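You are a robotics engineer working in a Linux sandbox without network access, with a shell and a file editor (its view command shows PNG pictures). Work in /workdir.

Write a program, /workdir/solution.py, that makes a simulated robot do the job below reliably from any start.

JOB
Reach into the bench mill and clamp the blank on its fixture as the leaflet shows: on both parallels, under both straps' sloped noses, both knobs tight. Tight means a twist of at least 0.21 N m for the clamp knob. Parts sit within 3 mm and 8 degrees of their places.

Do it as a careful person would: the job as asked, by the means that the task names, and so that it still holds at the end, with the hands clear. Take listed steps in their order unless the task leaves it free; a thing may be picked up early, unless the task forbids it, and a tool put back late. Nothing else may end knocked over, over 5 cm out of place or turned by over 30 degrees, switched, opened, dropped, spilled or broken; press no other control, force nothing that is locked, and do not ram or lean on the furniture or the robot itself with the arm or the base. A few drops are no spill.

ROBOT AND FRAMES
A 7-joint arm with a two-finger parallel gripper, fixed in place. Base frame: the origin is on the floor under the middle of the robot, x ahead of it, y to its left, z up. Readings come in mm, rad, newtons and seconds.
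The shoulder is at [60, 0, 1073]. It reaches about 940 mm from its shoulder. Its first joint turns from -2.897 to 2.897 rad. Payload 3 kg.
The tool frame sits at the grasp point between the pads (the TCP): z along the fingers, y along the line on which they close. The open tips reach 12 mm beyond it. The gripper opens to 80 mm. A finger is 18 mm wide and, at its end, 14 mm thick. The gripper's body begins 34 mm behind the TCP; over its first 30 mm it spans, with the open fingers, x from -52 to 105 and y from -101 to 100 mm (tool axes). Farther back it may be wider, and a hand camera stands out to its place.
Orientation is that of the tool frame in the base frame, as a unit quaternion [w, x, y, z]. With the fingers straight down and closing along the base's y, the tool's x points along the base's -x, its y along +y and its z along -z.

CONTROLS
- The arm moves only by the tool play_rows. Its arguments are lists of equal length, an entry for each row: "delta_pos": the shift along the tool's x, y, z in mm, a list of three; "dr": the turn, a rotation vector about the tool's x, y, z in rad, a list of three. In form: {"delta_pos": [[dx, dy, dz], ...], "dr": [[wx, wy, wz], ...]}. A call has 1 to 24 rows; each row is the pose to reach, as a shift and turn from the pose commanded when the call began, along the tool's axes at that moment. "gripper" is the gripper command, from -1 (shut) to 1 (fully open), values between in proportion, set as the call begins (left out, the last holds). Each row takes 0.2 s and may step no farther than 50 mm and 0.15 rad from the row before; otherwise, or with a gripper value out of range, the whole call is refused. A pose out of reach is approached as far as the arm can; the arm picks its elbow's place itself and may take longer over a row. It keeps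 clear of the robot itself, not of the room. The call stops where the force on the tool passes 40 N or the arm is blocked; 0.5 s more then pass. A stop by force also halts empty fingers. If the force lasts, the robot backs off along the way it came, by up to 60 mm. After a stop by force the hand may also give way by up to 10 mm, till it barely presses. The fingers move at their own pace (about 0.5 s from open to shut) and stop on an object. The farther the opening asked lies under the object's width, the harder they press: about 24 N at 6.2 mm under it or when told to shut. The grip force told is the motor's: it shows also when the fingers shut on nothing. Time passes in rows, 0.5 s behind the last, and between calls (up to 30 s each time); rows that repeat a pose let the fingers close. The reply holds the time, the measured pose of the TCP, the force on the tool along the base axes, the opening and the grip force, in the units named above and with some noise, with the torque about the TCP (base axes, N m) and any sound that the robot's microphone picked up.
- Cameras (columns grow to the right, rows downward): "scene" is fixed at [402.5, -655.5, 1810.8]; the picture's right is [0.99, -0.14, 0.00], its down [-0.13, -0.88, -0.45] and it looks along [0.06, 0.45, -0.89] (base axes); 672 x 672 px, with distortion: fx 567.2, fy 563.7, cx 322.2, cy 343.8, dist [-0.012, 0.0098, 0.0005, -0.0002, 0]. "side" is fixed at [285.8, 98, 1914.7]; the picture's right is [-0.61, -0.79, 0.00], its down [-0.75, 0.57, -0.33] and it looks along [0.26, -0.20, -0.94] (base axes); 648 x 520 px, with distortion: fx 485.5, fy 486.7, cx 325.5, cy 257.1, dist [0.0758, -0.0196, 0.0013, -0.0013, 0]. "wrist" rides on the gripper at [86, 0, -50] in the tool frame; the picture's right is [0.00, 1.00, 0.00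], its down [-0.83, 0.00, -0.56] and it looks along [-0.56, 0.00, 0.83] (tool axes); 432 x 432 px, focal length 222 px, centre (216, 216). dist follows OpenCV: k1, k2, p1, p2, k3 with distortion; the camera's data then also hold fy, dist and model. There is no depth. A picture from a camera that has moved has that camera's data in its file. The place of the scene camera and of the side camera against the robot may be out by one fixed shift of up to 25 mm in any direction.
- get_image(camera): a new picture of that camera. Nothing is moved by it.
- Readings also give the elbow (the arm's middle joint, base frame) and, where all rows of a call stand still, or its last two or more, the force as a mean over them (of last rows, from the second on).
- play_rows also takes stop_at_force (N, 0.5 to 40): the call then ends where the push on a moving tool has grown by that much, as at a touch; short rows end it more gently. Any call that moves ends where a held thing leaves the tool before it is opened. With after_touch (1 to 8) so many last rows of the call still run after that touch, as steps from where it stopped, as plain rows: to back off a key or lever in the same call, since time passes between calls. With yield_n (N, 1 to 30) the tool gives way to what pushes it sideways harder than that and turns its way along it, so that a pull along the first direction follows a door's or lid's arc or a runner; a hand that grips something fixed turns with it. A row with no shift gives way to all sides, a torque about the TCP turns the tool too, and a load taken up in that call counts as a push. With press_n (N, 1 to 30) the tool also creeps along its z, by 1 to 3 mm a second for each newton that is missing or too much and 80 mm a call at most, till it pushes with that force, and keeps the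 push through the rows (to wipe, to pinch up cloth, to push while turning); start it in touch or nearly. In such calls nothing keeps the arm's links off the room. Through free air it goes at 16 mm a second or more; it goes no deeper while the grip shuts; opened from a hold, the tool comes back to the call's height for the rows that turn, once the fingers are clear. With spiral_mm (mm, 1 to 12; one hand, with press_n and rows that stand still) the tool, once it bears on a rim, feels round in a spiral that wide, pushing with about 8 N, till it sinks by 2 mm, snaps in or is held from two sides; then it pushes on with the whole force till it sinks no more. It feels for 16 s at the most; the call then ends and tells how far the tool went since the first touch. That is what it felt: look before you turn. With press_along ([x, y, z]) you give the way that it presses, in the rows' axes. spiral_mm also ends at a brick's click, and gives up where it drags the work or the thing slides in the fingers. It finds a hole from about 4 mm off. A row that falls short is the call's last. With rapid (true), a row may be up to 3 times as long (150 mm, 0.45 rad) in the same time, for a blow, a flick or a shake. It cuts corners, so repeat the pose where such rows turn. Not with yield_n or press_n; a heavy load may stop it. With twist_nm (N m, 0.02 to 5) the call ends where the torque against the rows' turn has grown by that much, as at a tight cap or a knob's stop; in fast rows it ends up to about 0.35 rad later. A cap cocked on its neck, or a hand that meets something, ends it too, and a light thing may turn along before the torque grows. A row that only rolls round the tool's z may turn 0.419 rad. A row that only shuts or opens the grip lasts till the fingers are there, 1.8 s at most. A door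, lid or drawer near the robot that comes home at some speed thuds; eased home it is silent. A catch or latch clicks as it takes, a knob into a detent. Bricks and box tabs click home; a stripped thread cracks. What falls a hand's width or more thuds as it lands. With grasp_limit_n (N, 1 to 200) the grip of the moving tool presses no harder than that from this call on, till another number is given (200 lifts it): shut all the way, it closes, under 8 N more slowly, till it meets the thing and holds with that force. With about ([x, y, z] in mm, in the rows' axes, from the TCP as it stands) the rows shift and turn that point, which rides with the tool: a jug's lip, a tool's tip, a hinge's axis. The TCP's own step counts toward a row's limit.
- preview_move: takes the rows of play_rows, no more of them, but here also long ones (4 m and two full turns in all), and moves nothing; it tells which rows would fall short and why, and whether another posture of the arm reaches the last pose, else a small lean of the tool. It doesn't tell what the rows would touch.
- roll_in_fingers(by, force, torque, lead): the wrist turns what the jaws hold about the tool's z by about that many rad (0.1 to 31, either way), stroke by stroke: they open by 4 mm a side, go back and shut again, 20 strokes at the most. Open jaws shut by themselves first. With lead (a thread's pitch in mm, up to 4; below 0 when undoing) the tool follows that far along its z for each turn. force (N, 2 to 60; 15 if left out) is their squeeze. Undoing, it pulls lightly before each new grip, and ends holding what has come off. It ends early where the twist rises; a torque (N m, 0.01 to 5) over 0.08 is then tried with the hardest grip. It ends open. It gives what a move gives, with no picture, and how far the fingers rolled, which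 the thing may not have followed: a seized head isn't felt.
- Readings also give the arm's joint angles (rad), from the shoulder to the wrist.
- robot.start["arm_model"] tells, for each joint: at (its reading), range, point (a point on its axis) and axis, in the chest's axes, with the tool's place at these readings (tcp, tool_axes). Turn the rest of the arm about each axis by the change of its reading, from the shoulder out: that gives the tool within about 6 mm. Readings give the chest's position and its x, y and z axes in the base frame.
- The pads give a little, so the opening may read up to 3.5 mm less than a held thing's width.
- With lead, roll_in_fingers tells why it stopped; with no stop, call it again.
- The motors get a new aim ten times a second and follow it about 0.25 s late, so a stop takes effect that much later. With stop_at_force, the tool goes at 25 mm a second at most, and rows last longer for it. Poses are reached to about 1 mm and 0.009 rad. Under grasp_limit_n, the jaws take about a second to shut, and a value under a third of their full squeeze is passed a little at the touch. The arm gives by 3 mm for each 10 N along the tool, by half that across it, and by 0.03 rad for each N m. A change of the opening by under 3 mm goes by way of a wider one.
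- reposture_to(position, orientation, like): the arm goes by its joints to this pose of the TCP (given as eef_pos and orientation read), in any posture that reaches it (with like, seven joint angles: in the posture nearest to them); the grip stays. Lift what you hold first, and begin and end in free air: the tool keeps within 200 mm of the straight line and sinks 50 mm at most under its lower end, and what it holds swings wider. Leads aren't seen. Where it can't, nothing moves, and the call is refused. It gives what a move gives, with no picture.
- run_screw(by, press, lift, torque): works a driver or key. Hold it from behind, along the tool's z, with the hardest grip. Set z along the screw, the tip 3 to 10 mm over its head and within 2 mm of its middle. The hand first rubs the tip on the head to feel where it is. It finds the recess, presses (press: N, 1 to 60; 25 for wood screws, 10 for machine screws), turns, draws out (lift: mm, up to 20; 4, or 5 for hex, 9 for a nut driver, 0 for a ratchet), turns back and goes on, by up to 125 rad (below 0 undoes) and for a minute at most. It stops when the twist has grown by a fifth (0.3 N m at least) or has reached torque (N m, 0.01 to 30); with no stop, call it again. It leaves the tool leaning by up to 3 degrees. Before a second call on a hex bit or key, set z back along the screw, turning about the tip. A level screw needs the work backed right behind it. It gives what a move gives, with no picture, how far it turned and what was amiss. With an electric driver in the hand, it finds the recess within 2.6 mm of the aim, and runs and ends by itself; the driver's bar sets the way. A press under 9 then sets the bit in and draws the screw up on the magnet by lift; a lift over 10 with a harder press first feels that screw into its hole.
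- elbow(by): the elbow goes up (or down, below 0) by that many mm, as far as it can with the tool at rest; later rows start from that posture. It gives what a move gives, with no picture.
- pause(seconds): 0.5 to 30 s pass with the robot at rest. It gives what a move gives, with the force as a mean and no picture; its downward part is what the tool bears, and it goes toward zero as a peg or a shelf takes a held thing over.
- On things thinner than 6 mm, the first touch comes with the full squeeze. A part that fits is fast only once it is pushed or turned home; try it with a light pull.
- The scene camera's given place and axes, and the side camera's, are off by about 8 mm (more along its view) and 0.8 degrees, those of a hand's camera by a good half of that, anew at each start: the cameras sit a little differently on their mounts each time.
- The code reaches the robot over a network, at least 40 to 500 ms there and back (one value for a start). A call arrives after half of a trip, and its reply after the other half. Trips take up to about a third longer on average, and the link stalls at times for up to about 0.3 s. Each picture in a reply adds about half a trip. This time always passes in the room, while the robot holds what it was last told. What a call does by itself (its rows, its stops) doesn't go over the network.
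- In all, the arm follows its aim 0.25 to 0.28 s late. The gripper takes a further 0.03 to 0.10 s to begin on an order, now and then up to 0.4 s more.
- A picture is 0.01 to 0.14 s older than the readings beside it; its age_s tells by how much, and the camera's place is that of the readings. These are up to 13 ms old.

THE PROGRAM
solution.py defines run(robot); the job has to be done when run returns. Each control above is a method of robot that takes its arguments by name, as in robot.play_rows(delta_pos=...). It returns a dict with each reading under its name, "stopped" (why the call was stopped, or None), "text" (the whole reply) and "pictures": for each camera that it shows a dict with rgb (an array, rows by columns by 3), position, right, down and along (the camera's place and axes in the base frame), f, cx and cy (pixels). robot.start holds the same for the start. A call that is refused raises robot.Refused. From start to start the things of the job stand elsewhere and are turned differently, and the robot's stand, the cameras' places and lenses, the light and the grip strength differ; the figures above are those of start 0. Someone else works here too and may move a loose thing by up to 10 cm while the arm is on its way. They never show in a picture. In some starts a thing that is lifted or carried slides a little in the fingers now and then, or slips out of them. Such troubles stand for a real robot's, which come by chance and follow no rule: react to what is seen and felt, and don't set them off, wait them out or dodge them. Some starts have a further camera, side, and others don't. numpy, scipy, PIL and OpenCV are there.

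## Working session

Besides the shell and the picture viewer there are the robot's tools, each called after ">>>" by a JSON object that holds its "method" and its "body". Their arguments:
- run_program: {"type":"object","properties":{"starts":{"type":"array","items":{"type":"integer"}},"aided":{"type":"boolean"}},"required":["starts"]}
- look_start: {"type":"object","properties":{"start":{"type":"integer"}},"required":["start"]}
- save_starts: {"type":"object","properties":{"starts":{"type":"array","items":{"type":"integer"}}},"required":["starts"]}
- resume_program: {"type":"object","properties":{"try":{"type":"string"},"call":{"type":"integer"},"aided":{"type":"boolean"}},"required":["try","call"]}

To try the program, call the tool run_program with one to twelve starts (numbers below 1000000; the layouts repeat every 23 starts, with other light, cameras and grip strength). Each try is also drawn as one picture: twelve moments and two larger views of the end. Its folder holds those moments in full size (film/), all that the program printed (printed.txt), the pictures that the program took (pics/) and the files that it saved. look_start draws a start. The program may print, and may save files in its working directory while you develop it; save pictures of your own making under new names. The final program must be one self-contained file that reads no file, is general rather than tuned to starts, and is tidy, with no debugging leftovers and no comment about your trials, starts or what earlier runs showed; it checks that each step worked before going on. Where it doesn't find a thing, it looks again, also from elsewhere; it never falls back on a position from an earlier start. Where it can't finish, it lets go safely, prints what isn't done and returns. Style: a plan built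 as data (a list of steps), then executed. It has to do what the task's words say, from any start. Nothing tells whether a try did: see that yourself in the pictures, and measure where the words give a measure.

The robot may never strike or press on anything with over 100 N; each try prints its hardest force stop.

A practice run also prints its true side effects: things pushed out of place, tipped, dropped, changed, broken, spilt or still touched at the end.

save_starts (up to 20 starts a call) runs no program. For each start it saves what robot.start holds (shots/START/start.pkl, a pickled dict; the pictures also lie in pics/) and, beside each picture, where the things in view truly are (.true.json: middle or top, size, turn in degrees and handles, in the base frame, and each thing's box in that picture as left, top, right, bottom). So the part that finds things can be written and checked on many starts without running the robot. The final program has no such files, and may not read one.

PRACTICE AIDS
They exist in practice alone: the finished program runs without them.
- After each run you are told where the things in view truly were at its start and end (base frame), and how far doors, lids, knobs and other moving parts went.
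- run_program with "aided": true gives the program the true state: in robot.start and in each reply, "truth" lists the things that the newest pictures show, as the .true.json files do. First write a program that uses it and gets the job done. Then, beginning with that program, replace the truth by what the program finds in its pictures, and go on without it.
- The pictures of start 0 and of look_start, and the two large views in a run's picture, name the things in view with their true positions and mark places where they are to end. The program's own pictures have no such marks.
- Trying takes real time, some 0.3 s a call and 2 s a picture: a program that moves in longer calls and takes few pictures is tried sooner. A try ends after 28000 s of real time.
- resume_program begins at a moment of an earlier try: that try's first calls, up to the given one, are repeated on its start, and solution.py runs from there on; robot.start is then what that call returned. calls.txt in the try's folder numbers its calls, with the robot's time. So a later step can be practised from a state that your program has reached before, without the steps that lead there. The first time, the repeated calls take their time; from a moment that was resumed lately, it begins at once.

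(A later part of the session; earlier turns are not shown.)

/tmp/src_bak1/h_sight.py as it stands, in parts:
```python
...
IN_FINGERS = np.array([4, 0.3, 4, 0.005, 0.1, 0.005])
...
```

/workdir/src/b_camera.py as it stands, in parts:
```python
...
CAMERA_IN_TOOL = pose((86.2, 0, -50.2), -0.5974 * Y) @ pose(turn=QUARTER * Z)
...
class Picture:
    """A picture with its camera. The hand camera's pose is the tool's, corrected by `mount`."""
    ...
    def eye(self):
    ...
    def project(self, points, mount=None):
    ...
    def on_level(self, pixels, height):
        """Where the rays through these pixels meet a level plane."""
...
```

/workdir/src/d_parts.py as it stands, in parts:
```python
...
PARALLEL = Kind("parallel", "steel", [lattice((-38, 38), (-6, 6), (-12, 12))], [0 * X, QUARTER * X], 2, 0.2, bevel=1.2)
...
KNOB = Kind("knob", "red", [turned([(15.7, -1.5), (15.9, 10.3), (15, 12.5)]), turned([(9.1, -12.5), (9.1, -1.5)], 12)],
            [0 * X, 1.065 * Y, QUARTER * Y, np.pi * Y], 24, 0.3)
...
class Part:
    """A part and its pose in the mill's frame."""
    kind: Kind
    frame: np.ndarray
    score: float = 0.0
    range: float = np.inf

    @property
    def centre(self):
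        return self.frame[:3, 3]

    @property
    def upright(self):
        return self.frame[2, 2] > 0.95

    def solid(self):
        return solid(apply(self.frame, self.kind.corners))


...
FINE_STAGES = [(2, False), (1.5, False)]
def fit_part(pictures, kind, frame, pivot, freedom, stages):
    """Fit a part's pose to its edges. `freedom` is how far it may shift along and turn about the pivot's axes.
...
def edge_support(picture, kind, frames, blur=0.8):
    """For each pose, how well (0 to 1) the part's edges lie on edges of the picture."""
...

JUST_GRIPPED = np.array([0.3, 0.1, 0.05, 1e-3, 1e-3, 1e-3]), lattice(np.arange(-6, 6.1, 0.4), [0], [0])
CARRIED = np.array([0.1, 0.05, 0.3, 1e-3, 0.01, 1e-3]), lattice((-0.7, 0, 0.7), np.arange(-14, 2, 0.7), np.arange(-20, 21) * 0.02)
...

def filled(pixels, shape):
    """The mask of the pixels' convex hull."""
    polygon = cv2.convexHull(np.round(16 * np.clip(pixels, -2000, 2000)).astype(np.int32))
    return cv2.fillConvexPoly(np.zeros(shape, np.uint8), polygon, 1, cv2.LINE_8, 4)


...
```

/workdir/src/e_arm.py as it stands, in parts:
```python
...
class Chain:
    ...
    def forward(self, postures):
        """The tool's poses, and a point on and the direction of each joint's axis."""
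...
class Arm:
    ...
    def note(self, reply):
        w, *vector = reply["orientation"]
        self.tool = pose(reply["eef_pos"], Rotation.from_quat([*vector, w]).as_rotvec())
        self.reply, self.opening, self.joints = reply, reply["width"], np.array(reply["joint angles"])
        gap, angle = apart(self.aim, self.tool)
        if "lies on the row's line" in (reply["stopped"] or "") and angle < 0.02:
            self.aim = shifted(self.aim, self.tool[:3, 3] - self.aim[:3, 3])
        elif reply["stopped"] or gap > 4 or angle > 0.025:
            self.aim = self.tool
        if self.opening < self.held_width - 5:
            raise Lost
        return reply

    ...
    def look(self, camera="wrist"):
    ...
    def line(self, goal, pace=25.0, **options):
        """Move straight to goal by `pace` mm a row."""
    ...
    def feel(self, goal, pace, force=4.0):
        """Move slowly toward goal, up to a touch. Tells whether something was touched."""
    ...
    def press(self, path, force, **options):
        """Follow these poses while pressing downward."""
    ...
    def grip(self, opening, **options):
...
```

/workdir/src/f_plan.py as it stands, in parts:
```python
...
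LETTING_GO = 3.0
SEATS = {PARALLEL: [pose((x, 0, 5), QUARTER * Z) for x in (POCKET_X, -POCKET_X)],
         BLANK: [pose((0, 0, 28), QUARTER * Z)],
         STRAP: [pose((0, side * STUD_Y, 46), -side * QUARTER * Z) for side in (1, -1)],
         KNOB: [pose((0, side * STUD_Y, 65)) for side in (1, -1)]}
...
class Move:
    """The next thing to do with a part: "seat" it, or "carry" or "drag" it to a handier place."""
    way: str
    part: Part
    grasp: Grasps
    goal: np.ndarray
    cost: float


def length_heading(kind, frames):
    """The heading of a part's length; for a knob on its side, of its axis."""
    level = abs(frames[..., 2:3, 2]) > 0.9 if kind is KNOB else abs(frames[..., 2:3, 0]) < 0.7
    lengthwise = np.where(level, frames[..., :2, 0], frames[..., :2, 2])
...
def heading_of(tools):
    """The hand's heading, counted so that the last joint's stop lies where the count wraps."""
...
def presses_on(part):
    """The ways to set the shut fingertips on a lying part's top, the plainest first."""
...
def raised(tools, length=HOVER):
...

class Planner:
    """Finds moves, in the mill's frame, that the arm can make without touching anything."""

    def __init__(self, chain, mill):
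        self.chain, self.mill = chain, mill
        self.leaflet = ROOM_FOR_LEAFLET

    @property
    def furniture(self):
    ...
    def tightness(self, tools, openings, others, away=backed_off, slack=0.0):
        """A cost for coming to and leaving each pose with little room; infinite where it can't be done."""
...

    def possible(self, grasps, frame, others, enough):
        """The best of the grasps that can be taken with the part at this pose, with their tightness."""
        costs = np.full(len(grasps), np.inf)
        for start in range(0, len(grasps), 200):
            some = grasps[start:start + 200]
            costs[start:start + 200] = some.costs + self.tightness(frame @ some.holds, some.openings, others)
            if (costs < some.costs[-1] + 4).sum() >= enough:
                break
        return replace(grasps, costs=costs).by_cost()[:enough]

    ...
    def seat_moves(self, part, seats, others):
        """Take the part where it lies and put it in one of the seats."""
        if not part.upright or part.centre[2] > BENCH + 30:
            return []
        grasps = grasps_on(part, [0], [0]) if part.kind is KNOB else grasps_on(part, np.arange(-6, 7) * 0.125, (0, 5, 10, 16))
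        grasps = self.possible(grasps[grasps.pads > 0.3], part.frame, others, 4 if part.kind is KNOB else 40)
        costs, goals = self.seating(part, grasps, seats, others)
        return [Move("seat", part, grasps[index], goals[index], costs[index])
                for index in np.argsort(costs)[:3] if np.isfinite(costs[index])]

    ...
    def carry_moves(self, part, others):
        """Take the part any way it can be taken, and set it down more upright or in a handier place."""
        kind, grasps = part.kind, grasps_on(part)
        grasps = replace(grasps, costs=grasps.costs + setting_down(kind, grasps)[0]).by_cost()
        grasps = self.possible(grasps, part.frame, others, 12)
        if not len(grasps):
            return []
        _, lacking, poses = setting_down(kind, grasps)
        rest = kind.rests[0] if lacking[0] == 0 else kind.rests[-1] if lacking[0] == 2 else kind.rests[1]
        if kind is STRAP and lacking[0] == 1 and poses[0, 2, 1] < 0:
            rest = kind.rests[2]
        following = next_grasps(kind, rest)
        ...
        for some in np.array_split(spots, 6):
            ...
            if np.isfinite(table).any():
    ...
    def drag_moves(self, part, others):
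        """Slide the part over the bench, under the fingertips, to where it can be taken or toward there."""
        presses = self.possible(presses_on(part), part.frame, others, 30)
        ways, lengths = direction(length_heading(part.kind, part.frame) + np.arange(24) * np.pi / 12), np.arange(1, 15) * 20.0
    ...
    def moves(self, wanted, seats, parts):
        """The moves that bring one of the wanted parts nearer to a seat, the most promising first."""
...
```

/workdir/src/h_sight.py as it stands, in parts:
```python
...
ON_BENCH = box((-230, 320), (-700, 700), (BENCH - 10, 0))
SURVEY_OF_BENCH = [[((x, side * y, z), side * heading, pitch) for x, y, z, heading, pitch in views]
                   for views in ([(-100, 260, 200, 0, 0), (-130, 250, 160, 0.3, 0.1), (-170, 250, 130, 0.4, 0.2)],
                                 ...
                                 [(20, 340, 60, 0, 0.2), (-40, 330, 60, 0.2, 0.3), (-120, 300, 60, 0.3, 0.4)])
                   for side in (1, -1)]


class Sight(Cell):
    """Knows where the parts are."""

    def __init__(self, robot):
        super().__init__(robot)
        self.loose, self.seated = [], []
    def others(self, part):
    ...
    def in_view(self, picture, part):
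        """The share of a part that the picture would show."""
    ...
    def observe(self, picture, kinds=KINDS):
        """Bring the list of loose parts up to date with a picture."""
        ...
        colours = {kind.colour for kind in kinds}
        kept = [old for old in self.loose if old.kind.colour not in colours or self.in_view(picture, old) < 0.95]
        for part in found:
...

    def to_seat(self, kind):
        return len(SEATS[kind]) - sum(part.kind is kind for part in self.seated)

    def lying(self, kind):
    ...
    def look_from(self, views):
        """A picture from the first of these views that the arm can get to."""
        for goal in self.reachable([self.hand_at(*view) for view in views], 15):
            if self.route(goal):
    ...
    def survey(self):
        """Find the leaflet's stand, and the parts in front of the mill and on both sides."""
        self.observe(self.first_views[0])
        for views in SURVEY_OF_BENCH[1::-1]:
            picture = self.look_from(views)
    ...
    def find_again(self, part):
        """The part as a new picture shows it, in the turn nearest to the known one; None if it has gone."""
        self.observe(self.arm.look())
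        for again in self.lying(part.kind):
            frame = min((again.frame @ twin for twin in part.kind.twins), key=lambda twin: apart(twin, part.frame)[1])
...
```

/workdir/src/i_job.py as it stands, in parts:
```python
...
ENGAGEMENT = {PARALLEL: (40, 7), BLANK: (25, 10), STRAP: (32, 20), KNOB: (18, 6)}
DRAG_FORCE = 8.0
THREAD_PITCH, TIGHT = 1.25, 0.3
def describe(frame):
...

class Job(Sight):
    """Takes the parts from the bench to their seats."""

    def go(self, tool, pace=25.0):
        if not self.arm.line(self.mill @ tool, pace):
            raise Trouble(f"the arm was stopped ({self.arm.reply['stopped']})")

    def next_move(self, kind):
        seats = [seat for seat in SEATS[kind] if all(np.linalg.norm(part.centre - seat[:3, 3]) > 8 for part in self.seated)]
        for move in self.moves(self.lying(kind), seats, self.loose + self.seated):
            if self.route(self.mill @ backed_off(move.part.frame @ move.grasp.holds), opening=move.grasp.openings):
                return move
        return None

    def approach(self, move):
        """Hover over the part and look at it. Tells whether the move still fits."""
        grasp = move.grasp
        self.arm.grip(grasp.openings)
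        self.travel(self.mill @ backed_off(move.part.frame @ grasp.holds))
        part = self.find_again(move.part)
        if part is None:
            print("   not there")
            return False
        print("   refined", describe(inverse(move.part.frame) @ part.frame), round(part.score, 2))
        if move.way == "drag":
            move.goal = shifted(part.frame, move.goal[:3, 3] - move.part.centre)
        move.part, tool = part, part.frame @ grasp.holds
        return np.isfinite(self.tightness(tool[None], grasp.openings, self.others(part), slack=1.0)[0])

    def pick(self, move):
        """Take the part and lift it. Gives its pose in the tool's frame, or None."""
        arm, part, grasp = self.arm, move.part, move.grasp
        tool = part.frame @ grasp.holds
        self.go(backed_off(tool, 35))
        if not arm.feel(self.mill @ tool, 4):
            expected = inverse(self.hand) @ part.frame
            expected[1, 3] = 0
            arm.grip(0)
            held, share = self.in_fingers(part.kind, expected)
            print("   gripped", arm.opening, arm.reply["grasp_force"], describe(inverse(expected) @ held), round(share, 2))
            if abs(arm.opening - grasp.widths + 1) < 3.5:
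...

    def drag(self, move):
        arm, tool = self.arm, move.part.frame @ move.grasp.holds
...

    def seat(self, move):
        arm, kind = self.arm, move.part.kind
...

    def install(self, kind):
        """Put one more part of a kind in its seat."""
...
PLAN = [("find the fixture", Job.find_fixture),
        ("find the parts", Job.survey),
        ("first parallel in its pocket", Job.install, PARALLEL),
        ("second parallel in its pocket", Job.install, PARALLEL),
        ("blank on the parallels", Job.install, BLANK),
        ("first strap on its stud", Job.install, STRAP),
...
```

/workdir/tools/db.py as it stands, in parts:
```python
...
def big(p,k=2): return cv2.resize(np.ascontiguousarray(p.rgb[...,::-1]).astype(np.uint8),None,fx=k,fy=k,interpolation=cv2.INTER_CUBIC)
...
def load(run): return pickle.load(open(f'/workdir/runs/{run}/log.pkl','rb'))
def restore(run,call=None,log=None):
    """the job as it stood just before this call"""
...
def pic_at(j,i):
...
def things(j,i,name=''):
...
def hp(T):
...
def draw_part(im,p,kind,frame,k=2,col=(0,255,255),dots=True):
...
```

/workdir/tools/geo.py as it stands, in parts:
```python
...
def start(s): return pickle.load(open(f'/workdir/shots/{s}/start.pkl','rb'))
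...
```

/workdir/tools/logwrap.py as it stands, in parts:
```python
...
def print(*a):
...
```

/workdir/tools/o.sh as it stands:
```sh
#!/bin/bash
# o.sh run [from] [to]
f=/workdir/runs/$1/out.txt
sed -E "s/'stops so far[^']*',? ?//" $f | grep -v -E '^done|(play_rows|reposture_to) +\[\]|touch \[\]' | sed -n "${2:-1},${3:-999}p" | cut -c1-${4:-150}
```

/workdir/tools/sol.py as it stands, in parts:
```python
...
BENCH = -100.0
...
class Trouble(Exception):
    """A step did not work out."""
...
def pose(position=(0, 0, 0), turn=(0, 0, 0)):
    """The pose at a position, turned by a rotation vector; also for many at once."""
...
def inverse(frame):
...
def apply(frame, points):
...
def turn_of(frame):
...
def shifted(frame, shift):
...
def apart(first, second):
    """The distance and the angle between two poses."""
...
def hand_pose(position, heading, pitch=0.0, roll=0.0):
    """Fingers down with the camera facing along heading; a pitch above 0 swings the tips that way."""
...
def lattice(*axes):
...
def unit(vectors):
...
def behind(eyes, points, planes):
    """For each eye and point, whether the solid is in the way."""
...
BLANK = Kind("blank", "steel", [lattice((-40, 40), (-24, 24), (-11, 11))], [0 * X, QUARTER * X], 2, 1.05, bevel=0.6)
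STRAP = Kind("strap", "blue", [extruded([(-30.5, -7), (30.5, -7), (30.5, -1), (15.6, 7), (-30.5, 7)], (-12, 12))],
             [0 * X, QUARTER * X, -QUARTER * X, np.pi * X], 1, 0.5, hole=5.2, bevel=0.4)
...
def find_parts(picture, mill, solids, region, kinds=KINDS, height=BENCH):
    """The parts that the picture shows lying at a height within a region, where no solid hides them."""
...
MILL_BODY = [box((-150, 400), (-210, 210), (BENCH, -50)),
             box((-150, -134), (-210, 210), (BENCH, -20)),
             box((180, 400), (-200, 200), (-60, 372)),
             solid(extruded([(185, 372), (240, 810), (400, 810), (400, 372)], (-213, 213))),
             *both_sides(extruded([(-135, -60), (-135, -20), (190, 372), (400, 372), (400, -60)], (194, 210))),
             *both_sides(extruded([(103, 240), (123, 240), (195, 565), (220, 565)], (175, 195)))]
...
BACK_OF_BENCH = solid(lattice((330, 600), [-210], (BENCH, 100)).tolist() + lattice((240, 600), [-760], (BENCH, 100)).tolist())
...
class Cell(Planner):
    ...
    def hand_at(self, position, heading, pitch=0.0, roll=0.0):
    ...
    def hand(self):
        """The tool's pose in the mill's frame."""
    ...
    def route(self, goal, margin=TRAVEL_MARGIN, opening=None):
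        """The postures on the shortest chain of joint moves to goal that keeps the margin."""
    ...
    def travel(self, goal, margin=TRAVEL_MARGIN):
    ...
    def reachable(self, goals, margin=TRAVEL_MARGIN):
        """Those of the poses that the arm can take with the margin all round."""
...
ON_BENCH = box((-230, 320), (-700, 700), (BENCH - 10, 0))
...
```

View /workdir/view/a.png

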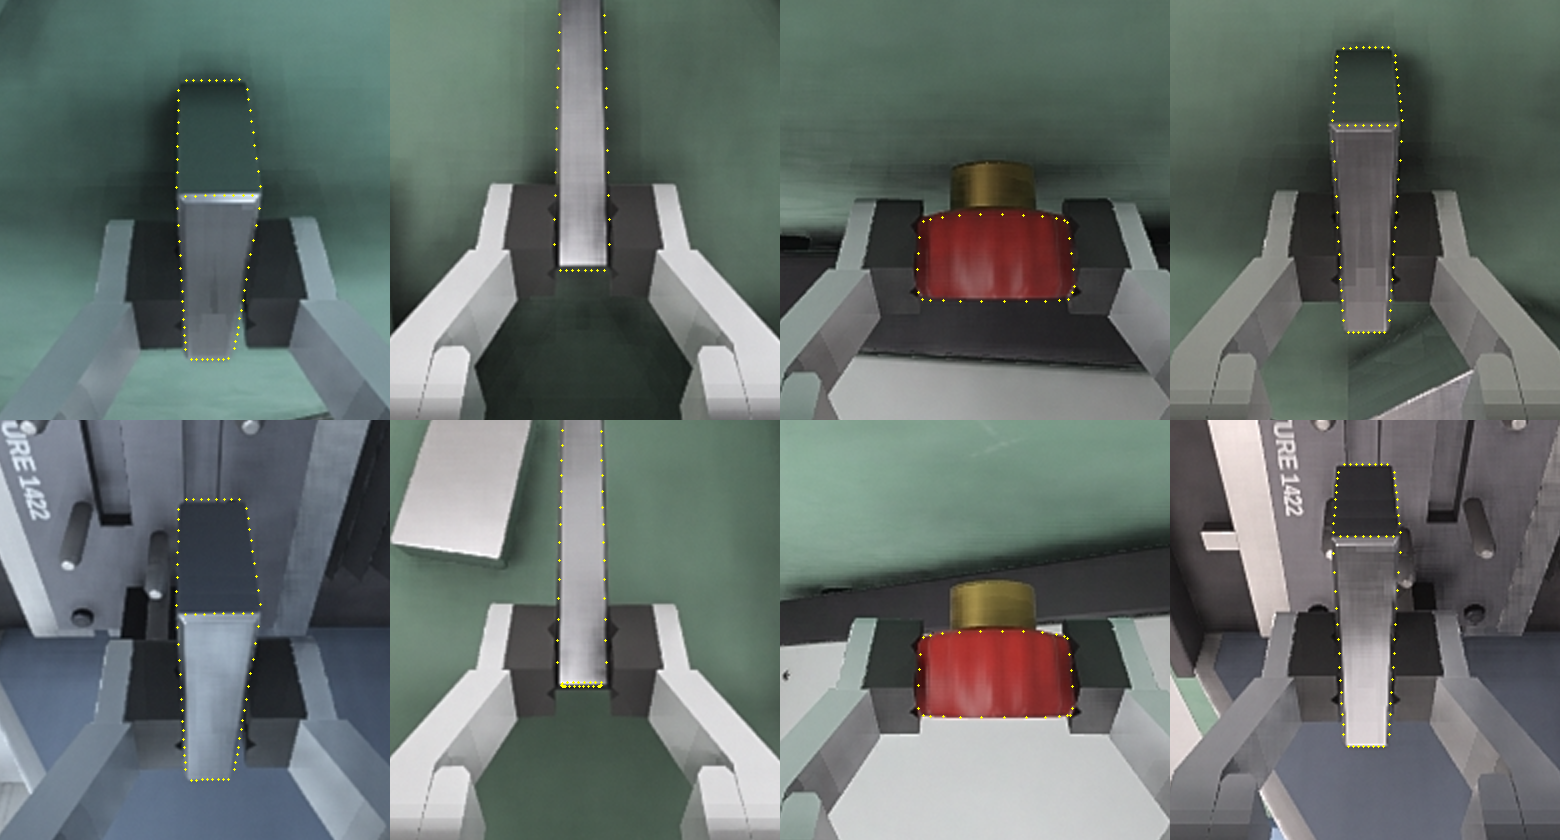

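```bash
cd /workdir && python3 - <<'E'
def sub(f,a,b,n=1):
    s=open(f).read(); assert a in s,(f,a); open(f,'w').write(s.replace(a,b) if n==0 else s.replace(a,b,n))
def between(f,a,b,new):
    s=open(f).read(); i=s.index(a); j=s.index(b,i) if b else len(s); open(f,'w').write(s[:i]+new+s[j:])
f='src/d_parts.py'
between(f,'JUST_GRIPPED =','def filled(','''IN_FINGERS = np.array([0.1, 0.05, 0.3, 1e-3, 0.01, 1e-3])
SLIDES = lattice((-0.7, 0, 0.7), np.arange(-14, 2, 0.7), np.arange(-20, 21) * 0.02)
SHIFTS = lattice(np.arange(-30, 30, 0.7), np.arange(-9, 1, 1.5), np.arange(-6, 7) * 0.04)


def fit_held(picture, kind, held):
    """A held part's pose in the tool's frame, and the share of its edges found.

    Between the pads it may have sunk and turned about them, or have been taken at another place.
    """
    pivot, across = picture.tool.copy(), picture.tool[:3, 1]
    pivot[:3, 0] = unit(np.cross(across, Z))
    pivot[:3, 2] = np.cross(pivot[:3, 0], across)
    best = held, 0.2
    for changes in (SLIDES, SHIFTS):
        shift, rise, turn = changes.T
        frames = pivot @ pose(np.c_[shift, 0 * shift, rise], np.outer(turn, Y)) @ inverse(pivot) @ picture.tool @ held
        scores = edge_support(picture, kind, frames) - 0.01 * np.minimum(abs(shift), 5) - 0.006 * abs(rise) - 0.25 * abs(turn)
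        frame, share = fit_part([picture], kind, frames[scores.argmax()], pivot, IN_FINGERS, FINE_STAGES)
        if share > best[1] + 0.1:
            best = inverse(picture.tool) @ frame, share
        if share > 0.5:
            break
    return best


''')
sub(f,'''    def solid(self):''','''    @property
    def in_mill(self):
        return self.centre[0] > -150 and abs(self.centre[1]) < 205

    def solid(self):''')
f='src/h_sight.py'
sub(f,'''        kept = [old for old in self.loose if old.kind.colour not in colours or self.in_view(picture, old) < 0.95]''','''        kept = [old for old in self.loose if old.kind.colour not in colours or old.in_mill or self.in_view(picture, old) < 0.95]''')
sub(f,'''        self.observe(self.arm.look())
        for again''','''        if part.in_mill:
            return part
        self.observe(self.arm.look())
        for again''')
s=open(f).read().rstrip()+'''

    def close_look(self, part, taken):
        """A near picture of a part, from a side that the pictures taken show least."""
        heading, pitch, back, aside = lattice(np.arange(12) * np.pi / 6, (-0.6, -0.3, 0, 0.3), (70, 100, 140), (0, 50, -50)).T
        tools = hand_pose(part.centre, heading, pitch) @ pose(np.c_[0 * back, aside, -back])
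        eyes = (tools @ CAMERA_IN_TOOL)[:, :3, 3]
        sights = unit(eyes - part.centre)
        costs = 0.003 * back + 0.001 * abs(aside) + 0.08 * abs(heading_of(tools) - heading_of(self.hand))
        costs += np.max([0 * back, *(sights @ unit(apply(inverse(self.mill), other.eye()) - part.centre) for other in taken)], 0).clip(0.4)
        corners = part.centre + 0.7 * (apply(part.frame, part.kind.points[::8]) - part.centre)
        costs += 2 * np.any([behind(eyes, corners, planes) for planes in self.furniture + self.others(part)], 0).mean(1)
        return self.look_from(tools[np.argsort(costs)[:150]])

    def is_seated(self, part):
        """Whether pictures from two sides show a part in its seat."""
        pictures = [self.arm.look()]
        pictures += filter(None, [self.close_look(part, pictures)])
        seat = self.mill @ part.frame
        frame, share = fit_part(pictures, part.kind, seat, seat, SEAT_FREEDOM, SEAT_STAGES)
        print("   seen", describe(inverse(seat) @ frame), round(share, 2))
        gap, angle = apart(frame, seat)
        return share > 0.4 and gap < 2.8 and angle < 0.06

'''
open(f,'w').write(s+'\n')
sub(f,'''        for goal in self.reachable([self.hand_at(*view) for view in views], 15):''','''        for goal in self.reachable(self.mill @ views)[:6]:''')
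sub(f,'SURVEY_OF_BENCH = [[((x, side * y, z), side * heading, pitch) for','SURVEY_OF_BENCH = [[hand_pose((x, side * y, z), side * heading, pitch) for')
sub(f,'''for side in (1, -1)]
''','''for side in (1, -1)]
SURVEY_OF_TRAY = [[hand_pose((x, side * y, z), side * heading, pitch) for x, y, z, heading, pitch in views]
                  for views in ([(-120, 110, 150, 0.3, 0), (-120, 70, 150, 0.3, 0), (-130, 50, 180, 0, 0)],
                                [(40, 60, 130, 0.5, 0.3), (20, 40, 150, 0.4, 0.3), (0, 20, 170, 0.2, 0.3)])
                  for side in (1, -1)]
SEAT_FREEDOM = np.array([2, 2, 2, 0.03, 0.03, 0.05])
SEAT_STAGES = [(5, False), (3, False), *FINE_STAGES]
''')
sub(f,'''        self.observe(self.first_views[0])
''','''        self.first_views += filter(None, map(self.look_from, SURVEY_OF_TRAY))
        self.observe(self.first_views[0])
''')
f='src/e_arm.py'
sub(f,'''        if self.opening < self.held_width - 5:''','''        if self.held_width and (self.opening < self.held_width - 5 or "left the tool" in (reply["stopped"] or "")):''')
f='src/i_job.py'
between(f,'class Job(Sight)','    def drag(','''class Job(Sight):
    """Takes the parts from the bench to their seats."""

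    def go(self, tool, pace=25.0):
        if not self.arm.line(self.mill @ tool, pace):
            raise Trouble(f"the arm was stopped ({self.arm.reply['stopped']})")

    def next_move(self, kind):
        for move in self.moves(self.lying(kind), self.free_seats(kind), self.loose + self.seated):
            if self.route(self.mill @ move.away(move.part.frame @ move.grasp.holds), opening=move.grasp.openings):
                return move
        return None

    def approach(self, move):
        """Hover over the part and look at it. Tells whether the move still fits."""
        grasp = move.grasp
        self.arm.grip(grasp.openings)
        self.travel(self.mill @ move.away(move.part.frame @ grasp.holds))
        part = self.find_again(move.part)
        if part is None:
            print("   not there")
            return False
        print("   refined", describe(inverse(move.part.frame) @ part.frame), round(part.score, 2))
        if move.way == "drag":
            move.goal = shifted(part.frame, move.goal[:3, 3] - move.part.centre)
        move.part, tool = part, part.frame @ grasp.holds
        return np.isfinite(self.tightness(tool[None], grasp.openings, self.others(part), move.away, slack=1.0)[0])

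    def hold(self, kind, held):
        """Note the held part's pose in the tool's frame."""
        self.held, self.load = held, apply(held, kind.points)

    def pick(self, move):
        """Take the part and lift it. Tells whether it is in the fingers."""
        arm, part, grasp = self.arm, move.part, move.grasp
        tool = part.frame @ grasp.holds
        self.go(move.away(tool, 35))
        if not arm.feel(self.mill @ tool, 4):
            held = inverse(self.hand) @ part.frame
            held[1, 3] = inverse(grasp.holds)[1, 3]
            arm.grip(0)
            print("   gripped", arm.opening, arm.reply["grasp_force"])
            if abs(arm.opening - grasp.widths + 1) < 3.5:
                self.loose.remove(part)
                self.hold(part.kind, held)
                arm.held_width, self.t0 = arm.opening, arm.reply["t"]
                self.go(move.away(self.hand), 12)
                return True
            arm.grip(grasp.openings)
        self.go(move.away(tool))
        self.look_again(part)
        return False

    def bring(self, kind, goal, height):
        """Carry the held part to a height above its goal, and see there how it sits in the fingers."""
        self.travel(self.mill @ raised(goal @ inverse(self.held), height))
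        held, share = fit_held(self.arm.look(), kind, self.held)
        print("   brought", self.arm.opening, describe(inverse(self.held) @ held), round(share, 2))
        self.hold(kind, held)

    def height_over(self, goal):
        return (self.hand @ self.held - goal)[2, 3]

    def lower(self, goal, approach, engagement, beyond):
        """Lower the held part toward its goal, up to a touch."""
        arm, tool = self.arm, goal @ inverse(self.held)
        self.go(raised(tool, approach), 15)
        if not arm.feel(self.mill @ raised(tool, engagement + 3), 5):
            arm.feel(self.mill @ raised(tool, -beyond), 1.5)
        print("   lowered", describe(inverse(goal) @ self.hand @ self.held), arm.reply["wrist_force"])

    def let_go(self, opening, away):
        print("   held for", round(self.arm.reply["t"] - self.t0, 1))
        self.load = np.empty((0, 3))
        self.arm.grip(min(opening, 80))
        self.go(away(self.hand))

    def put_down(self, move, goal):
        self.bring(move.part.kind, goal, 45)
        self.lower(goal, 18, 0, 16)
        self.let_go(move.grasp.openings, backed_off)
        self.loose.append(Part(move.part.kind, goal))
        self.look_again(self.loose[-1])

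    def carry(self, move):
        if self.pick(move):
            self.put_down(move, move.goal)

''')
between(f,'    def seat(self','    def install(','''    def insert(self, kind, seat):
        """Lower the held part into its seat, feeling for the way in. Tells whether it went all the way."""
        approach, engagement = ENGAGEMENT[kind]
        self.bring(kind, seat, approach + 8)
        self.lower(seat, approach, engagement, 4)
        if kind is KNOB:
            return self.height_over(seat) < engagement + 5
        if self.height_over(seat) > SEATED:
            self.arm.press([self.arm.aim] * 3, 10, spiral_mm=3)
            print("   spiral", describe(inverse(seat) @ self.hand @ self.held), self.arm.reply["wrist_force"])
        return self.height_over(seat) < SEATED

    def tighten(self):
        """Run the knob in the fingers down its stud. Tells whether it came tight."""
        arm = self.arm
        arm.held_width = 0.0
        for _ in range(5):
            reply = arm.note(arm.robot.roll_in_fingers(by=31, force=20, torque=TIGHT, lead=THREAD_PITCH))
            arm.aim = arm.tool
            print("   rolled", describe(self.hand), arm.opening, reply["wrist_force"], reply["ft_torque"])
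            if reply["stopped"]:
                return "rose to the torque" in reply["stopped"]
        return False

    def seat(self, move):
        part = Part(move.part.kind, move.goal)
        if not self.pick(move):
            return
        for _ in range(3):
            if self.insert(part.kind, part.frame):
                break
            self.go(raised(self.hand, ENGAGEMENT[part.kind][0] + 8 - self.height_over(part.frame)), 12)
        else:
            raise Trouble(f"the {part.kind.name} does not go in")
        fast = part.kind is not KNOB or self.tighten()
        self.let_go(max(move.grasp.widths + 2 * LETTING_GO, self.arm.opening), raised)
        if self.is_seated(part) and fast:
            self.seated.append(part)
        else:
            print("   NOT SEATED")
            self.seated.append(part)

''')
sub(f,'DRAG_FORCE = 8.0','SEATED = 2.5\nDRAG_FORCE = 8.0')
f='src/f_plan.py'
sub(f,'''    goal: np.ndarray
    cost: float
''','''    goal: np.ndarray
    cost: float

    @property
    def away(self):
        return way_out(self.part)
''')
sub(f,'''class Planner:''','''def way_out(part):
    """How the hand comes to a part and leaves with it: among the fixture's pins, straight up."""
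    return raised if (abs(part.centre[:2]) < (50, 100)).all() else backed_off


class Planner:''')
sub(f,'''    def possible(self, grasps, frame, others, enough):
        """The best of the grasps that can be taken with the part at this pose, with their tightness."""''','''    def possible(self, grasps, part, others, enough):
        """The best of the grasps that can be taken on the part where it lies, with their tightness."""''')
sub(f,'self.tightness(frame @ some.holds, some.openings, others)','self.tightness(part.frame @ some.holds, some.openings, others, way_out(part))')
sub(f,'pads > 0.3], part.frame, others','pads > 0.3], part, others')
sub(f,'self.possible(grasps, part.frame, others, 12)','self.possible(grasps, part, others, 12)')
sub(f,'presses_on(part), part.frame, others','presses_on(part), part, others')
sub(f,'if not part.upright or part.centre[2] > BENCH + 30:','if not part.upright:')
f='src/h_sight.py'
sub(f,'''    def to_seat(self, kind):
        return len(SEATS[kind]) - sum(part.kind is kind for part in self.seated)
''','''    def free_seats(self, kind):
        return [seat for seat in SEATS[kind] if not any(part.kind is kind and apart(part.frame, seat)[0] < 8 for part in self.seated)]

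    def to_seat(self, kind):
        return len(self.free_seats(kind))

    def look_again(self, part):
        self.observe(self.arm.look())
''')
E
cat > tools/x_drop.py <<'E'
def _drop_seat(self, move):
    kind = move.part.kind
    mode = _modes.pop(0)
    if mode == 'seat':
        return _seat(self, move)
    if not self.pick(move):
        _modes.insert(0, mode); return
    goal = self.mill @ raised(move.goal @ inverse(self.held), ENGAGEMENT[kind][0] + 8)
    Q = self.route(goal)
    P = np.concatenate([self.chain.forward(np.linspace(a, b, 30))[0] for a, b in zip(Q, Q[1:])])
    L = inverse(self.mill) @ P
    ok = np.flatnonzero((abs(L[:, 1, 3]) < 200) & (L[:, 0, 3] > -135))
    if mode == 'hover':
        self.travel(goal); self.go(raised(self.hand, -_rng.uniform(0, 10))); rows = [self.arm.aim] * 3
    else:
        i = _rng.choice(ok[:-3]); self.travel(P[i]); d = unit(P[i + 2][:3, 3] - P[i][:3, 3]) * (1, 1, 0)
        rows = [shifted(self.arm.aim, d * s) for s in (8, 16, 16)]
    print('   DROP', kind.name, mode, self.hand[:3, 3].round())
    self.arm.held_width = 0; self.load = np.empty((0, 3))
    self.arm.rows(rows, gripper=min(1, (move.grasp.widths + 8) / 40 - 1))
    self.go(raised(self.hand, 40)); self.arm.grip(80)
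    print('   VIEWS', len(self.arm.robot.log))
    for view in self.first_views:
        self.travel(view.tool); self.arm.look()
    T = {t['name'] + str(t['centre']): t for l in self.arm.robot.log[-40:] if l[0] == 'get_image' for t in l[2]['truth'] if kind.name in t['name']}
    for t in T.values():
        c = apply(inverse(self.mill), t['centre'])
        if c[0] > -150 and abs(c[1]) < 205 and all(np.linalg.norm(c - d) > 3 for d in _known):
            _known.append(c); print('   TRUE', t['name'], c.round(), t['yaw'], t['tilt'])
            pics = []
            for _ in range(2):
                pics += filter(None, [self.close_look(Part(KNOB, pose(c)), pics)])
    self.seated.append(Part(kind, move.goal))
_seat, Job.seat = Job.seat, _drop_seat
_known, _modes = [], []
_run0 = run
def run(robot):
    global _rng
    _rng = np.random.default_rng(int(abs(robot.start['pictures']['scene']['position'][0]) * 10))
    _modes[:] = [_rng.choice(['hover', 'way', 'way']) for _ in range(20)]
    PLAN[:] = [s for i, s in enumerate(PLAN) if i in (0, 1, 2, 3, 4, 5, 7)]
    _run0(robot)
E
python3 tools/build.py tools/logwrap.py tools/x_drop.py; cd tools; export OMP_NUM_THREADS=1 OPENBLAS_NUM_THREADS=1
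cat > /tmp/a.py <<'E'
from db import *
import time
j=restore('014_start41',37)
class S(Exception): pass
def tr(goal,*a): print('go',hp(inverse(j.mill)@goal))
j.travel=tr; j.arm.look=lambda: None
t=time.time(); j.close_look(Part(PARALLEL,SEATS[PARALLEL][0]),[pic_at(j,37)]); print(time.time()-t)
for v in SURVEY_OF_TRAY: j.look_from(v)
E
PYTHONPATH=$PYTHONPATH:. timeout 100 python3 /tmp/a.py
```

```text
go [ -1. -10.  72.] h30 p0.30 r0.00
0.1043252944946289
go [-120.  110.  150.] h17 p0.00 r0.00
go [-120. -110.  150.] h-17 p0.00 r0.00
go [ 40.  60. 130.] h29 p0.30 r0.00
go [ 40. -60. 130.] h-29 p0.30 r0.00
```

>>> {"method": "run_program", "body": {"starts": [33,36,42,44,28], "aided": true}}

```text
start 33: the program ran to its end; ended at 518 s after 333 calls; force stops 0; side effects: none; picture: runs/016_start33/film.png
truly, at the start (base frame, mm): short blank middle [-10.0, 787.0, 751.0], turned -12.0 degrees; short parallel middle [-90.0, 675.0, 752.0], turned 14.0 degrees; clamp strap middle [530.0, 274.0, 747.0], turned 120.0 degrees; short parallel middle [89.0, 677.0, 752.0], turned 99.0 degrees; clamp strap middle [682.0, 285.0, 747.0], turned 56.0 degrees; clamp knob middle [471.0, 101.0, 752.0], turned 146.0 degrees; clamp knob middle [451.0, 247.0, 752.0], turned 116.0 degrees
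truly, at the end (base frame, mm): short blank middle [296.0, 507.0, 864.0], turned -44.0 degrees; short parallel middle [212.0, 450.0, 802.0], turned -29.0 degrees; clamp strap middle [530.0, 274.0, 747.0], turned 120.0 degrees; short parallel middle [255.0, 468.0, 853.0], turned 47.0 degrees; clamp strap middle [254.0, 553.0, 889.0], turned 138.0 degrees; clamp knob middle [471.0, 101.0, 752.0], turned 146.0 degrees; clamp knob middle [253.0, 553.0, 912.0], turned 115.0 degrees
done: first knob tight

start 36: the program ran to its end; ended at 379 s after 258 calls; force stops 0; side effects: fx parallel1 on the floor; fx knob1 on the floor; fx strap1 was dropped, not set down; fx parallel1 was dropped, not set down; picture: runs/016_start36/film.png
truly, at the start (base frame, mm): short blank middle [135.0, 709.0, 751.0], turned 133.0 degrees; short parallel middle [169.0, 806.0, 752.0], turned -153.0 degrees; clamp strap middle [852.0, 215.0, 747.0], turned -125.0 degrees; short parallel middle [268.0, 702.0, 752.0], turned -24.0 degrees; clamp strap middle [681.0, 177.0, 747.0], turned -75.0 degrees; clamp knob middle [695.0, 446.0, 753.0], turned -37.0 degrees; clamp knob middle [652.0, 266.0, 752.0], turned 32.0 degrees
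truly, at the end (base frame, mm): short blank middle [337.0, 509.0, 820.0], turned 137.0 degrees; short parallel middle [486.0, 557.0, 845.0], turned 135.0 degrees; clamp strap middle [852.0, 215.0, 747.0], turned -125.0 degrees; clamp strap middle [172.0, -103.0, 53.0], turned 143.0 degrees; clamp knob middle [695.0, 446.0, 753.0], turned -37.0 degrees; clamp knob middle [302.0, -188.0, 12.0], turned 133.0 degrees
done: first knob tight

start 42: the program ran to its end; ended at 547 s after 291 calls; force stops 0; side effects: fx blank on the floor; fx parallel0 on the floor; picture: runs/016_start42/film.png
truly, at the start (base frame, mm): short blank middle [16.0, 775.0, 751.0], turned -63.0 degrees; short parallel middle [60.0, 678.0, 752.0], turned -138.0 degrees; clamp strap middle [405.0, 202.0, 747.0], turned 34.0 degrees; short parallel middle [-115.0, 708.0, 752.0], turned -109.0 degrees; clamp strap middle [525.0, 266.0, 747.0], turned -176.0 degrees; clamp knob middle [322.0, 234.0, 752.0], turned 30.0 degrees; clamp knob middle [643.0, 418.0, 752.0], turned 20.0 degrees
truly, at the end (base frame, mm): short blank middle [-630.0, -13.0, 11.0], turned -7.0 degrees; short parallel middle [-350.0, -153.0, 6.0], turned -139.0 degrees; clamp strap middle [405.0, 202.0, 747.0], turned 34.0 degrees; short parallel middle [304.0, 513.0, 847.0], turned -49.0 degrees; clamp strap middle [254.0, 553.0, 884.0], turned 135.0 degrees; clamp knob middle [360.0, 321.0, 804.0], turned -28.0 degrees; clamp knob middle [643.0, 418.0, 752.0], turned 20.0 degrees
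done: first knob tight

start 44: the program ran to its end; ended at 461 s after 305 calls; force stops 0; side effects: fx blank on the floor; fx parallel0 was dropped, not set down; fx strap0 was dropped, not set down; fx blank was dropped, not set down; picture: runs/016_start44/film.png
truly, at the start (base frame, mm): short blank middle [688.0, 28.0, 751.0], turned 161.0 degrees; short parallel middle [856.0, 71.0, 752.0], turned 121.0 degrees; clamp strap middle [256.0, -466.0, 747.0], turned 120.0 degrees; short parallel middle [754.0, 59.0, 752.0], turned 130.0 degrees; clamp strap middle [269.0, -326.0, 747.0], turned -63.0 degrees; clamp knob middle [477.0, -553.0, 752.0], turned 158.0 degrees; clamp knob middle [330.0, -299.0, 752.0], turned 119.0 degrees
truly, at the end (base frame, mm): short blank middle [833.0, 814.0, 11.0], turned 9.0 degrees; short parallel middle [536.0, -145.0, 802.0], turned 45.0 degrees; clamp strap middle [413.0, -307.0, 797.0], turned -44.0 degrees; short parallel middle [536.0, -118.0, 796.0], turned -138.0 degrees; clamp strap middle [269.0, -326.0, 747.0], turned -63.0 degrees; clamp knob middle [477.0, -553.0, 752.0], turned 158.0 degrees; clamp knob middle [417.0, -232.0, 802.0], turned 87.0 degrees
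done: first knob tight

start 28: the program ran to its end; ended at 427 s after 208 calls; force stops 0; side effects: none; picture: runs/016_start28/film.png
truly, at the start (base frame, mm): short blank middle [165.0, 392.0, 751.0], turned -43.0 degrees; short parallel middle [51.0, 518.0, 752.0], turned 114.0 degrees; clamp strap middle [522.0, 155.0, 747.0], turned -63.0 degrees; short parallel middle [145.0, 580.0, 752.0], turned -166.0 degrees; clamp strap middle [654.0, 177.0, 747.0], turned 46.0 degrees; clamp knob middle [657.0, 83.0, 752.0], turned 155.0 degrees; clamp knob middle [689.0, 299.0, 752.0], turned 46.0 degrees
truly, at the end (base frame, mm): short blank middle [165.0, 392.0, 751.0], turned -43.0 degrees; short parallel middle [328.0, 402.0, 853.0], turned -52.0 degrees; clamp strap middle [522.0, 155.0, 747.0], turned -63.0 degrees; short parallel middle [145.0, 580.0, 752.0], turned -166.0 degrees; clamp strap middle [654.0, 177.0, 747.0], turned 46.0 degrees; clamp knob middle [657.0, 83.0, 752.0], turned 155.0 degrees; clamp knob middle [689.0, 299.0, 752.0], turned 46.0 degrees; fixture leaflet middle [161.0, 970.0, 873.0], turned -20.0 degrees
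stopped: the parallel could not be seated; not done: second parallel in its pocket, blank on the parallels, first strap on its stud, first knob tight
```

```bash
cd /workdir/tools; for s in 33 36 42 44 28; do echo == $s; grep -E "DROP|TRUE|LOST|SKIP|REFUSED|sound|thud" ../runs/016_start$s/out.txt | cut -c1-110; done; ./o.sh 016_start28 | tail -22
```

```text
== 33
   DROP parallel way [-101.   19.  121.]
   #45 play_rows  ['heard: thud']
   TRUE short parallel [-102.   18.  -38.] -29.0 0
   LOST parallel after 2.4 at [ -7. 295. -10.]
   LOST parallel after 2.0 at [-20. 299. -17.]
   DROP parallel way [-45.   2.  73.]
   TRUE short parallel [-44.   1.  13.] 49.0 0
   DROP blank hover [-1. -0. 61.]
   TRUE short blank [-2.  1. 26.] -46.0 44
   DROP strap hover [-1. 63. 88.]
   TRUE clamp strap [-2. 64. 61.] 130.0 30
   DROP knob hover [-0. 63. 88.]
   TRUE clamp knob [-0. 62. 72.] 115.0 0
== 36
   DROP parallel way [17.  4. 72.]
   TRUE short parallel [17.  0.  4.] 135.0 0
   DROP parallel way [-85. 170. 154.]
   #100 play_rows  ['heard: thud, thud']
   #101 play_rows  ['heard: thud']
   DROP blank way [-117.   97.   90.]
   TRUE short blank [-122.   72.  -21.] 137.0 67
   DROP strap way [-105. -200.  161.]
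   #188 play_rows  ['heard: thud, thud']
   DROP knob way [-106. -200.  160.]
   #230 play_rows  ['heard: thud, thud, thud']
== 42
   DROP parallel hover [16.  0. 60.]
   TRUE short parallel [ 8. -2.  8.] -49.0 90
   DROP parallel way [-102.  186.  120.]
   #97 play_rows  ['heard: thud, thud']
   DROP blank way [-101.  187.  156.]
   #140 play_rows  ['heard: thud, thud']
   DROP strap hover [ 0. 62. 91.]
   TRUE clamp strap [ 1. 61. 45.] 135.0 8
   DROP knob way [ -77. -164.  156.]
   #254 play_rows  ['heard: thud']
   TRUE clamp knob [ -89. -177.  -35.] -28.0 61
== 44
   DROP parallel way [-99.  30.  99.]
   #49 play_rows  ['heard: thud']
   TRUE short parallel [-98.  22. -39.] 63.0 0
   DROP parallel way [-65.   2.  81.]
   TRUE short parallel [-88.  27. -39.] 45.0 0
   TRUE short parallel [-107.   46.  -45.] -138.0 90
   DROP blank way [-32.  88. 118.]
   #163 play_rows  ['heard: thud, thud, thud']
   #164 play_rows  ['heard: thud']
   DROP strap way [ -42. -105.  147.]
   #206 play_rows  ['heard: thud']
   TRUE clamp strap [ -61. -175.  -44.] -44.0 0
   DROP knob way [ -93. -187.  159.]
   TRUE clamp knob [-111. -119.  -39.] 87.0 180
== 28
   DROP parallel way [-53.   2.  84.]
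   TRUE short parallel [-54.   2.  13.] -52.0 0
   not there
seat parallel [-58. 257. -88.] [-17.   0.   5.] 25 w 76.0 t 194.4
   not there
seat parallel [-58. 257. -88.] [-17.   0.   5.] 26 w 76.0 t 218.6
   not there
seat parallel [-58. 258. -88.] [-17.   0.   5.] 25 w 76.0 t 242.8
   not there
seat parallel [-58. 257. -88.] [-17.   0.   5.] 26 w 76.0 t 267.2
   not there
seat parallel [-58. 257. -88.] [-17.   0.   5.] 25 w 76.0 t 291.1
   not there
seat parallel [-58. 257. -88.] [-17.   0.   5.] 26 w 76.0 t 315.4
   not there
seat parallel [-58. 257. -88.] [-17.   0.   5.] 25 w 76.0 t 340.0
   not there
seat parallel [-58. 257. -88.] [-17.   0.   5.] 26 w 76.0 t 364.2
   not there
seat parallel [-58. 257. -88.] [-17.   0.   5.] 26 w 76.0 t 388.7
   not there
seat parallel [-58. 257. -88.] [-17.   0.   5.] 25 w 76.0 t 412.9
   not there
stopped: the parallel could not be seated; not done: second parallel in its pocket, blank on the parallels, first strap on its stud, first knob tight
```

```bash
cd /workdir/tools; export OMP_NUM_THREADS=1 OPENBLAS_NUM_THREADS=1
cat > /tmp/a.py <<'E'
from db import *
j=restore('016_start28'); I=[i for i,l in enumerate(j.log) if l[0]=='get_image'][-3:]; ims=[]
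for i in I:
    p=pic_at(j,i); P=find_parts(p,j.mill,MILL_BODY+[BACK_OF_BENCH,j.leaflet],ON_BENCH,[PARALLEL]); im=big(p,1.2)
    print(i,hp(inverse(j.mill)@p.tool),[(q.kind.name,q.centre.round(),round(q.score,2),round(j.in_view(p,q),2)) for q in P],things(j,i,'parallel'))
    for q in P: draw_part(im,p,q.kind,j.mill@q.frame,1.2)
    ims.append(im)
cv2.imwrite('/workdir/view/a.png',np.hstack(ims))
E
PYTHONPATH=$PYTHONPATH:. timeout 100 python3 /tmp/a.py
```

```text
198 [-44. 280. -11.] h-121 p0.63 r0.00 [] [('short parallel', [-53.9, 2.4, 12.9], -97, 0), ('short parallel', [-57.1, 257.6, -88.1], -211, 0)]
202 [-101.  260.  200.] h0 p0.00 r0.00 [('blank', array([-176.,  110.,  -89.]), np.float64(0.91), np.float64(1.0)), ('parallel', array([-58., 257., -88.]), np.float64(0.81), np.float64(1.0))] [('short parallel', [-53.9, 2.4, 12.9], -97, 0), ('short parallel', [-57.1, 257.6, -88.1], -211, 0)]
208 [-44. 279.  -9.] h-121 p0.63 r0.00 [] [('short parallel', [-53.9, 2.4, 12.9], -97, 0), ('short parallel', [-57.1, 257.6, -88.1], -211, 0)]
```

View /workdir/view/a.png

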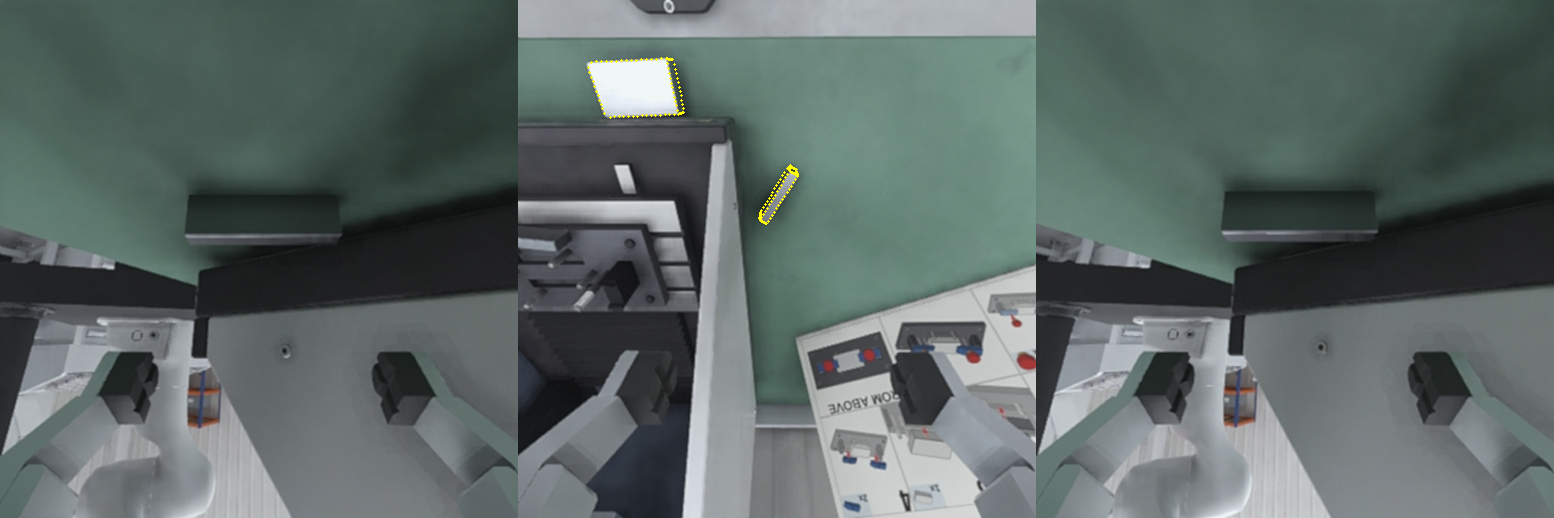

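```bash
cd /workdir/tools; export OMP_NUM_THREADS=1 OPENBLAS_NUM_THREADS=1
cat > t_drop.py <<'E'
from db import *
import os
NAME={'short blank':BLANK,'short parallel':PARALLEL,'clamp strap':STRAP,'clamp knob':KNOB}
def build():
    cases=[]
    for s in (33,36,42,44,28):
        run=f'016_start{s}'; j=restore(run); L=j.log; I=[i for i,l in enumerate(L) if l[0]=='get_image']
        txt=open(f'/workdir/runs/{run}/out.txt').read().split('\n'); prev=I[:11]; known=[]
        for n,l in enumerate(txt):
            if 'VIEWS' not in l: continue
            a=int(l.split()[1]); V=[i for i in I if i>=a]; T=[]
            for t in txt[n+1:n+4]:
                m=re.match(r'\s+TRUE (\w+ \w+) \[(.*?)\] (\S+) (\S+)',t)
                if not m: break
                T.append((m[1],np.array([float(v) for v in m[2].split()]),float(m[3])-np.degrees(turn_of(j.mill)[2]),float(m[4])))
            raw=lambda i:(L[i][2]['pictures']['wrist'],)+[(np.array(r['eef_pos']),r['width']) for _,_,r in L[:i] if 'eef_pos' in r][-1]
            if len(T)==1: cases.append(dict(run=run,mill=j.mill,mount=j.arm.mount,truth=T[0],ref=[raw(i) for i in prev],new=[raw(i) for i in V[:11]],close=[raw(i) for i in V[11:13]],known=list(known)))
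            known+=T; prev=V[:11]
    for n,c in enumerate(cases): pickle.dump(c,open(f'/tmp/case{n}.pkl','wb')); print(n,c['run'],c['truth'])
def case(n):
    c=pickle.load(open(f'/tmp/case{n}.pkl','rb'))
    for k in('ref','new','close'): c[k]=[Picture(d,e,c['mount'],w) for d,e,w in c[k]]
    c['kind']=NAME[c['truth'][0]]; return c
if __name__=='__main__': build()
E
timeout 300 python3 t_drop.py
cat > /tmp/a.py <<'E'
from t_drop import *
def change(new,old,mill):
    px=lattice((60,370),(60,260)); H=cv2.getPerspectiveTransform(old.project(new.on_level(px,mill[2,3]-20)).astype(np.float32),px.astype(np.float32))
    a,b=(np.log(cv2.GaussianBlur(im,(0,0),0.8)+20) for im in (new.rgb,cv2.warpPerspective(old.rgb,H,new.size,borderMode=cv2.BORDER_REPLICATE)))
    b+=np.median((a-b)[::4,::4],axis=(0,1)); k=np.ones((3,3))
    return np.maximum(a-cv2.dilate(b,k),cv2.erode(b,k)-a).max(2)
rows=[]
for n in (0,1,6,7):
    c=case(n); r1=[];r2=[]
    for v in (0,1,2,3,5,6,7,9):
        p=c['new'][v]; u=p.project(apply(c['mill'],c['truth'][1])).clip(0,431).astype(int)
        cut=lambda im: np.pad(im,((90,90),(90,90),(0,0)))[u[1]+30:u[1]+150,u[0]:u[0]+180]
        r1.append(cut(big(p,1))); r2.append(cut(np.repeat((change(p,c['ref'][v],c['mill'])*800).clip(0,255).astype(np.uint8)[...,None],3,2)))
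    rows+=[np.hstack(r1),np.hstack(r2)]
cv2.imwrite('/workdir/view/a.png',np.vstack(rows))
E
PYTHONPATH=$PYTHONPATH:. timeout 100 python3 /tmp/a.py
```

```text
0 016_start33 ('short parallel', array([-102.,   18.,  -38.]), np.float64(-73.90749310455617), 0.0)
1 016_start33 ('short parallel', array([-44.,   1.,  13.]), np.float64(4.092506895443833), 0.0)
2 016_start33 ('short blank', array([-2.,  1., 26.]), np.float64(-90.90749310455617), 44.0)
3 016_start33 ('clamp strap', array([-2., 64., 61.]), np.float64(85.09250689544383), 30.0)
4 016_start33 ('clamp knob', array([-0., 62., 72.]), np.float64(70.09250689544383), 0.0)
5 016_start36 ('short parallel', array([17.,  0.,  4.]), np.float64(90.00565434285512), 0.0)
6 016_start36 ('short blank', array([-122.,   72.,  -21.]), np.float64(92.00565434285512), 67.0)
7 016_start42 ('short parallel', array([ 8., -2.,  8.]), np.float64(-94.01353118246686), 90.0)
8 016_start42 ('clamp strap', array([ 1., 61., 45.]), np.float64(89.98646881753314), 8.0)
9 016_start42 ('clamp knob', array([ -89., -177.,  -35.]), np.float64(-73.01353118246686), 61.0)
10 016_start44 ('short parallel', array([-98.,  22., -39.]), np.float64(107.91460423221667), 0.0)
11 016_start44 ('clamp strap', array([ -61., -175.,  -44.]), np.float64(0.9146042322166679), 0.0)
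12 016_start44 ('clamp knob', array([-111., -119.,  -39.]), np.float64(131.91460423221667), 180.0)
13 016_start28 ('short parallel', array([-54.,   2.,  13.]), np.float64(-97.08022180535069), 0.0)
```

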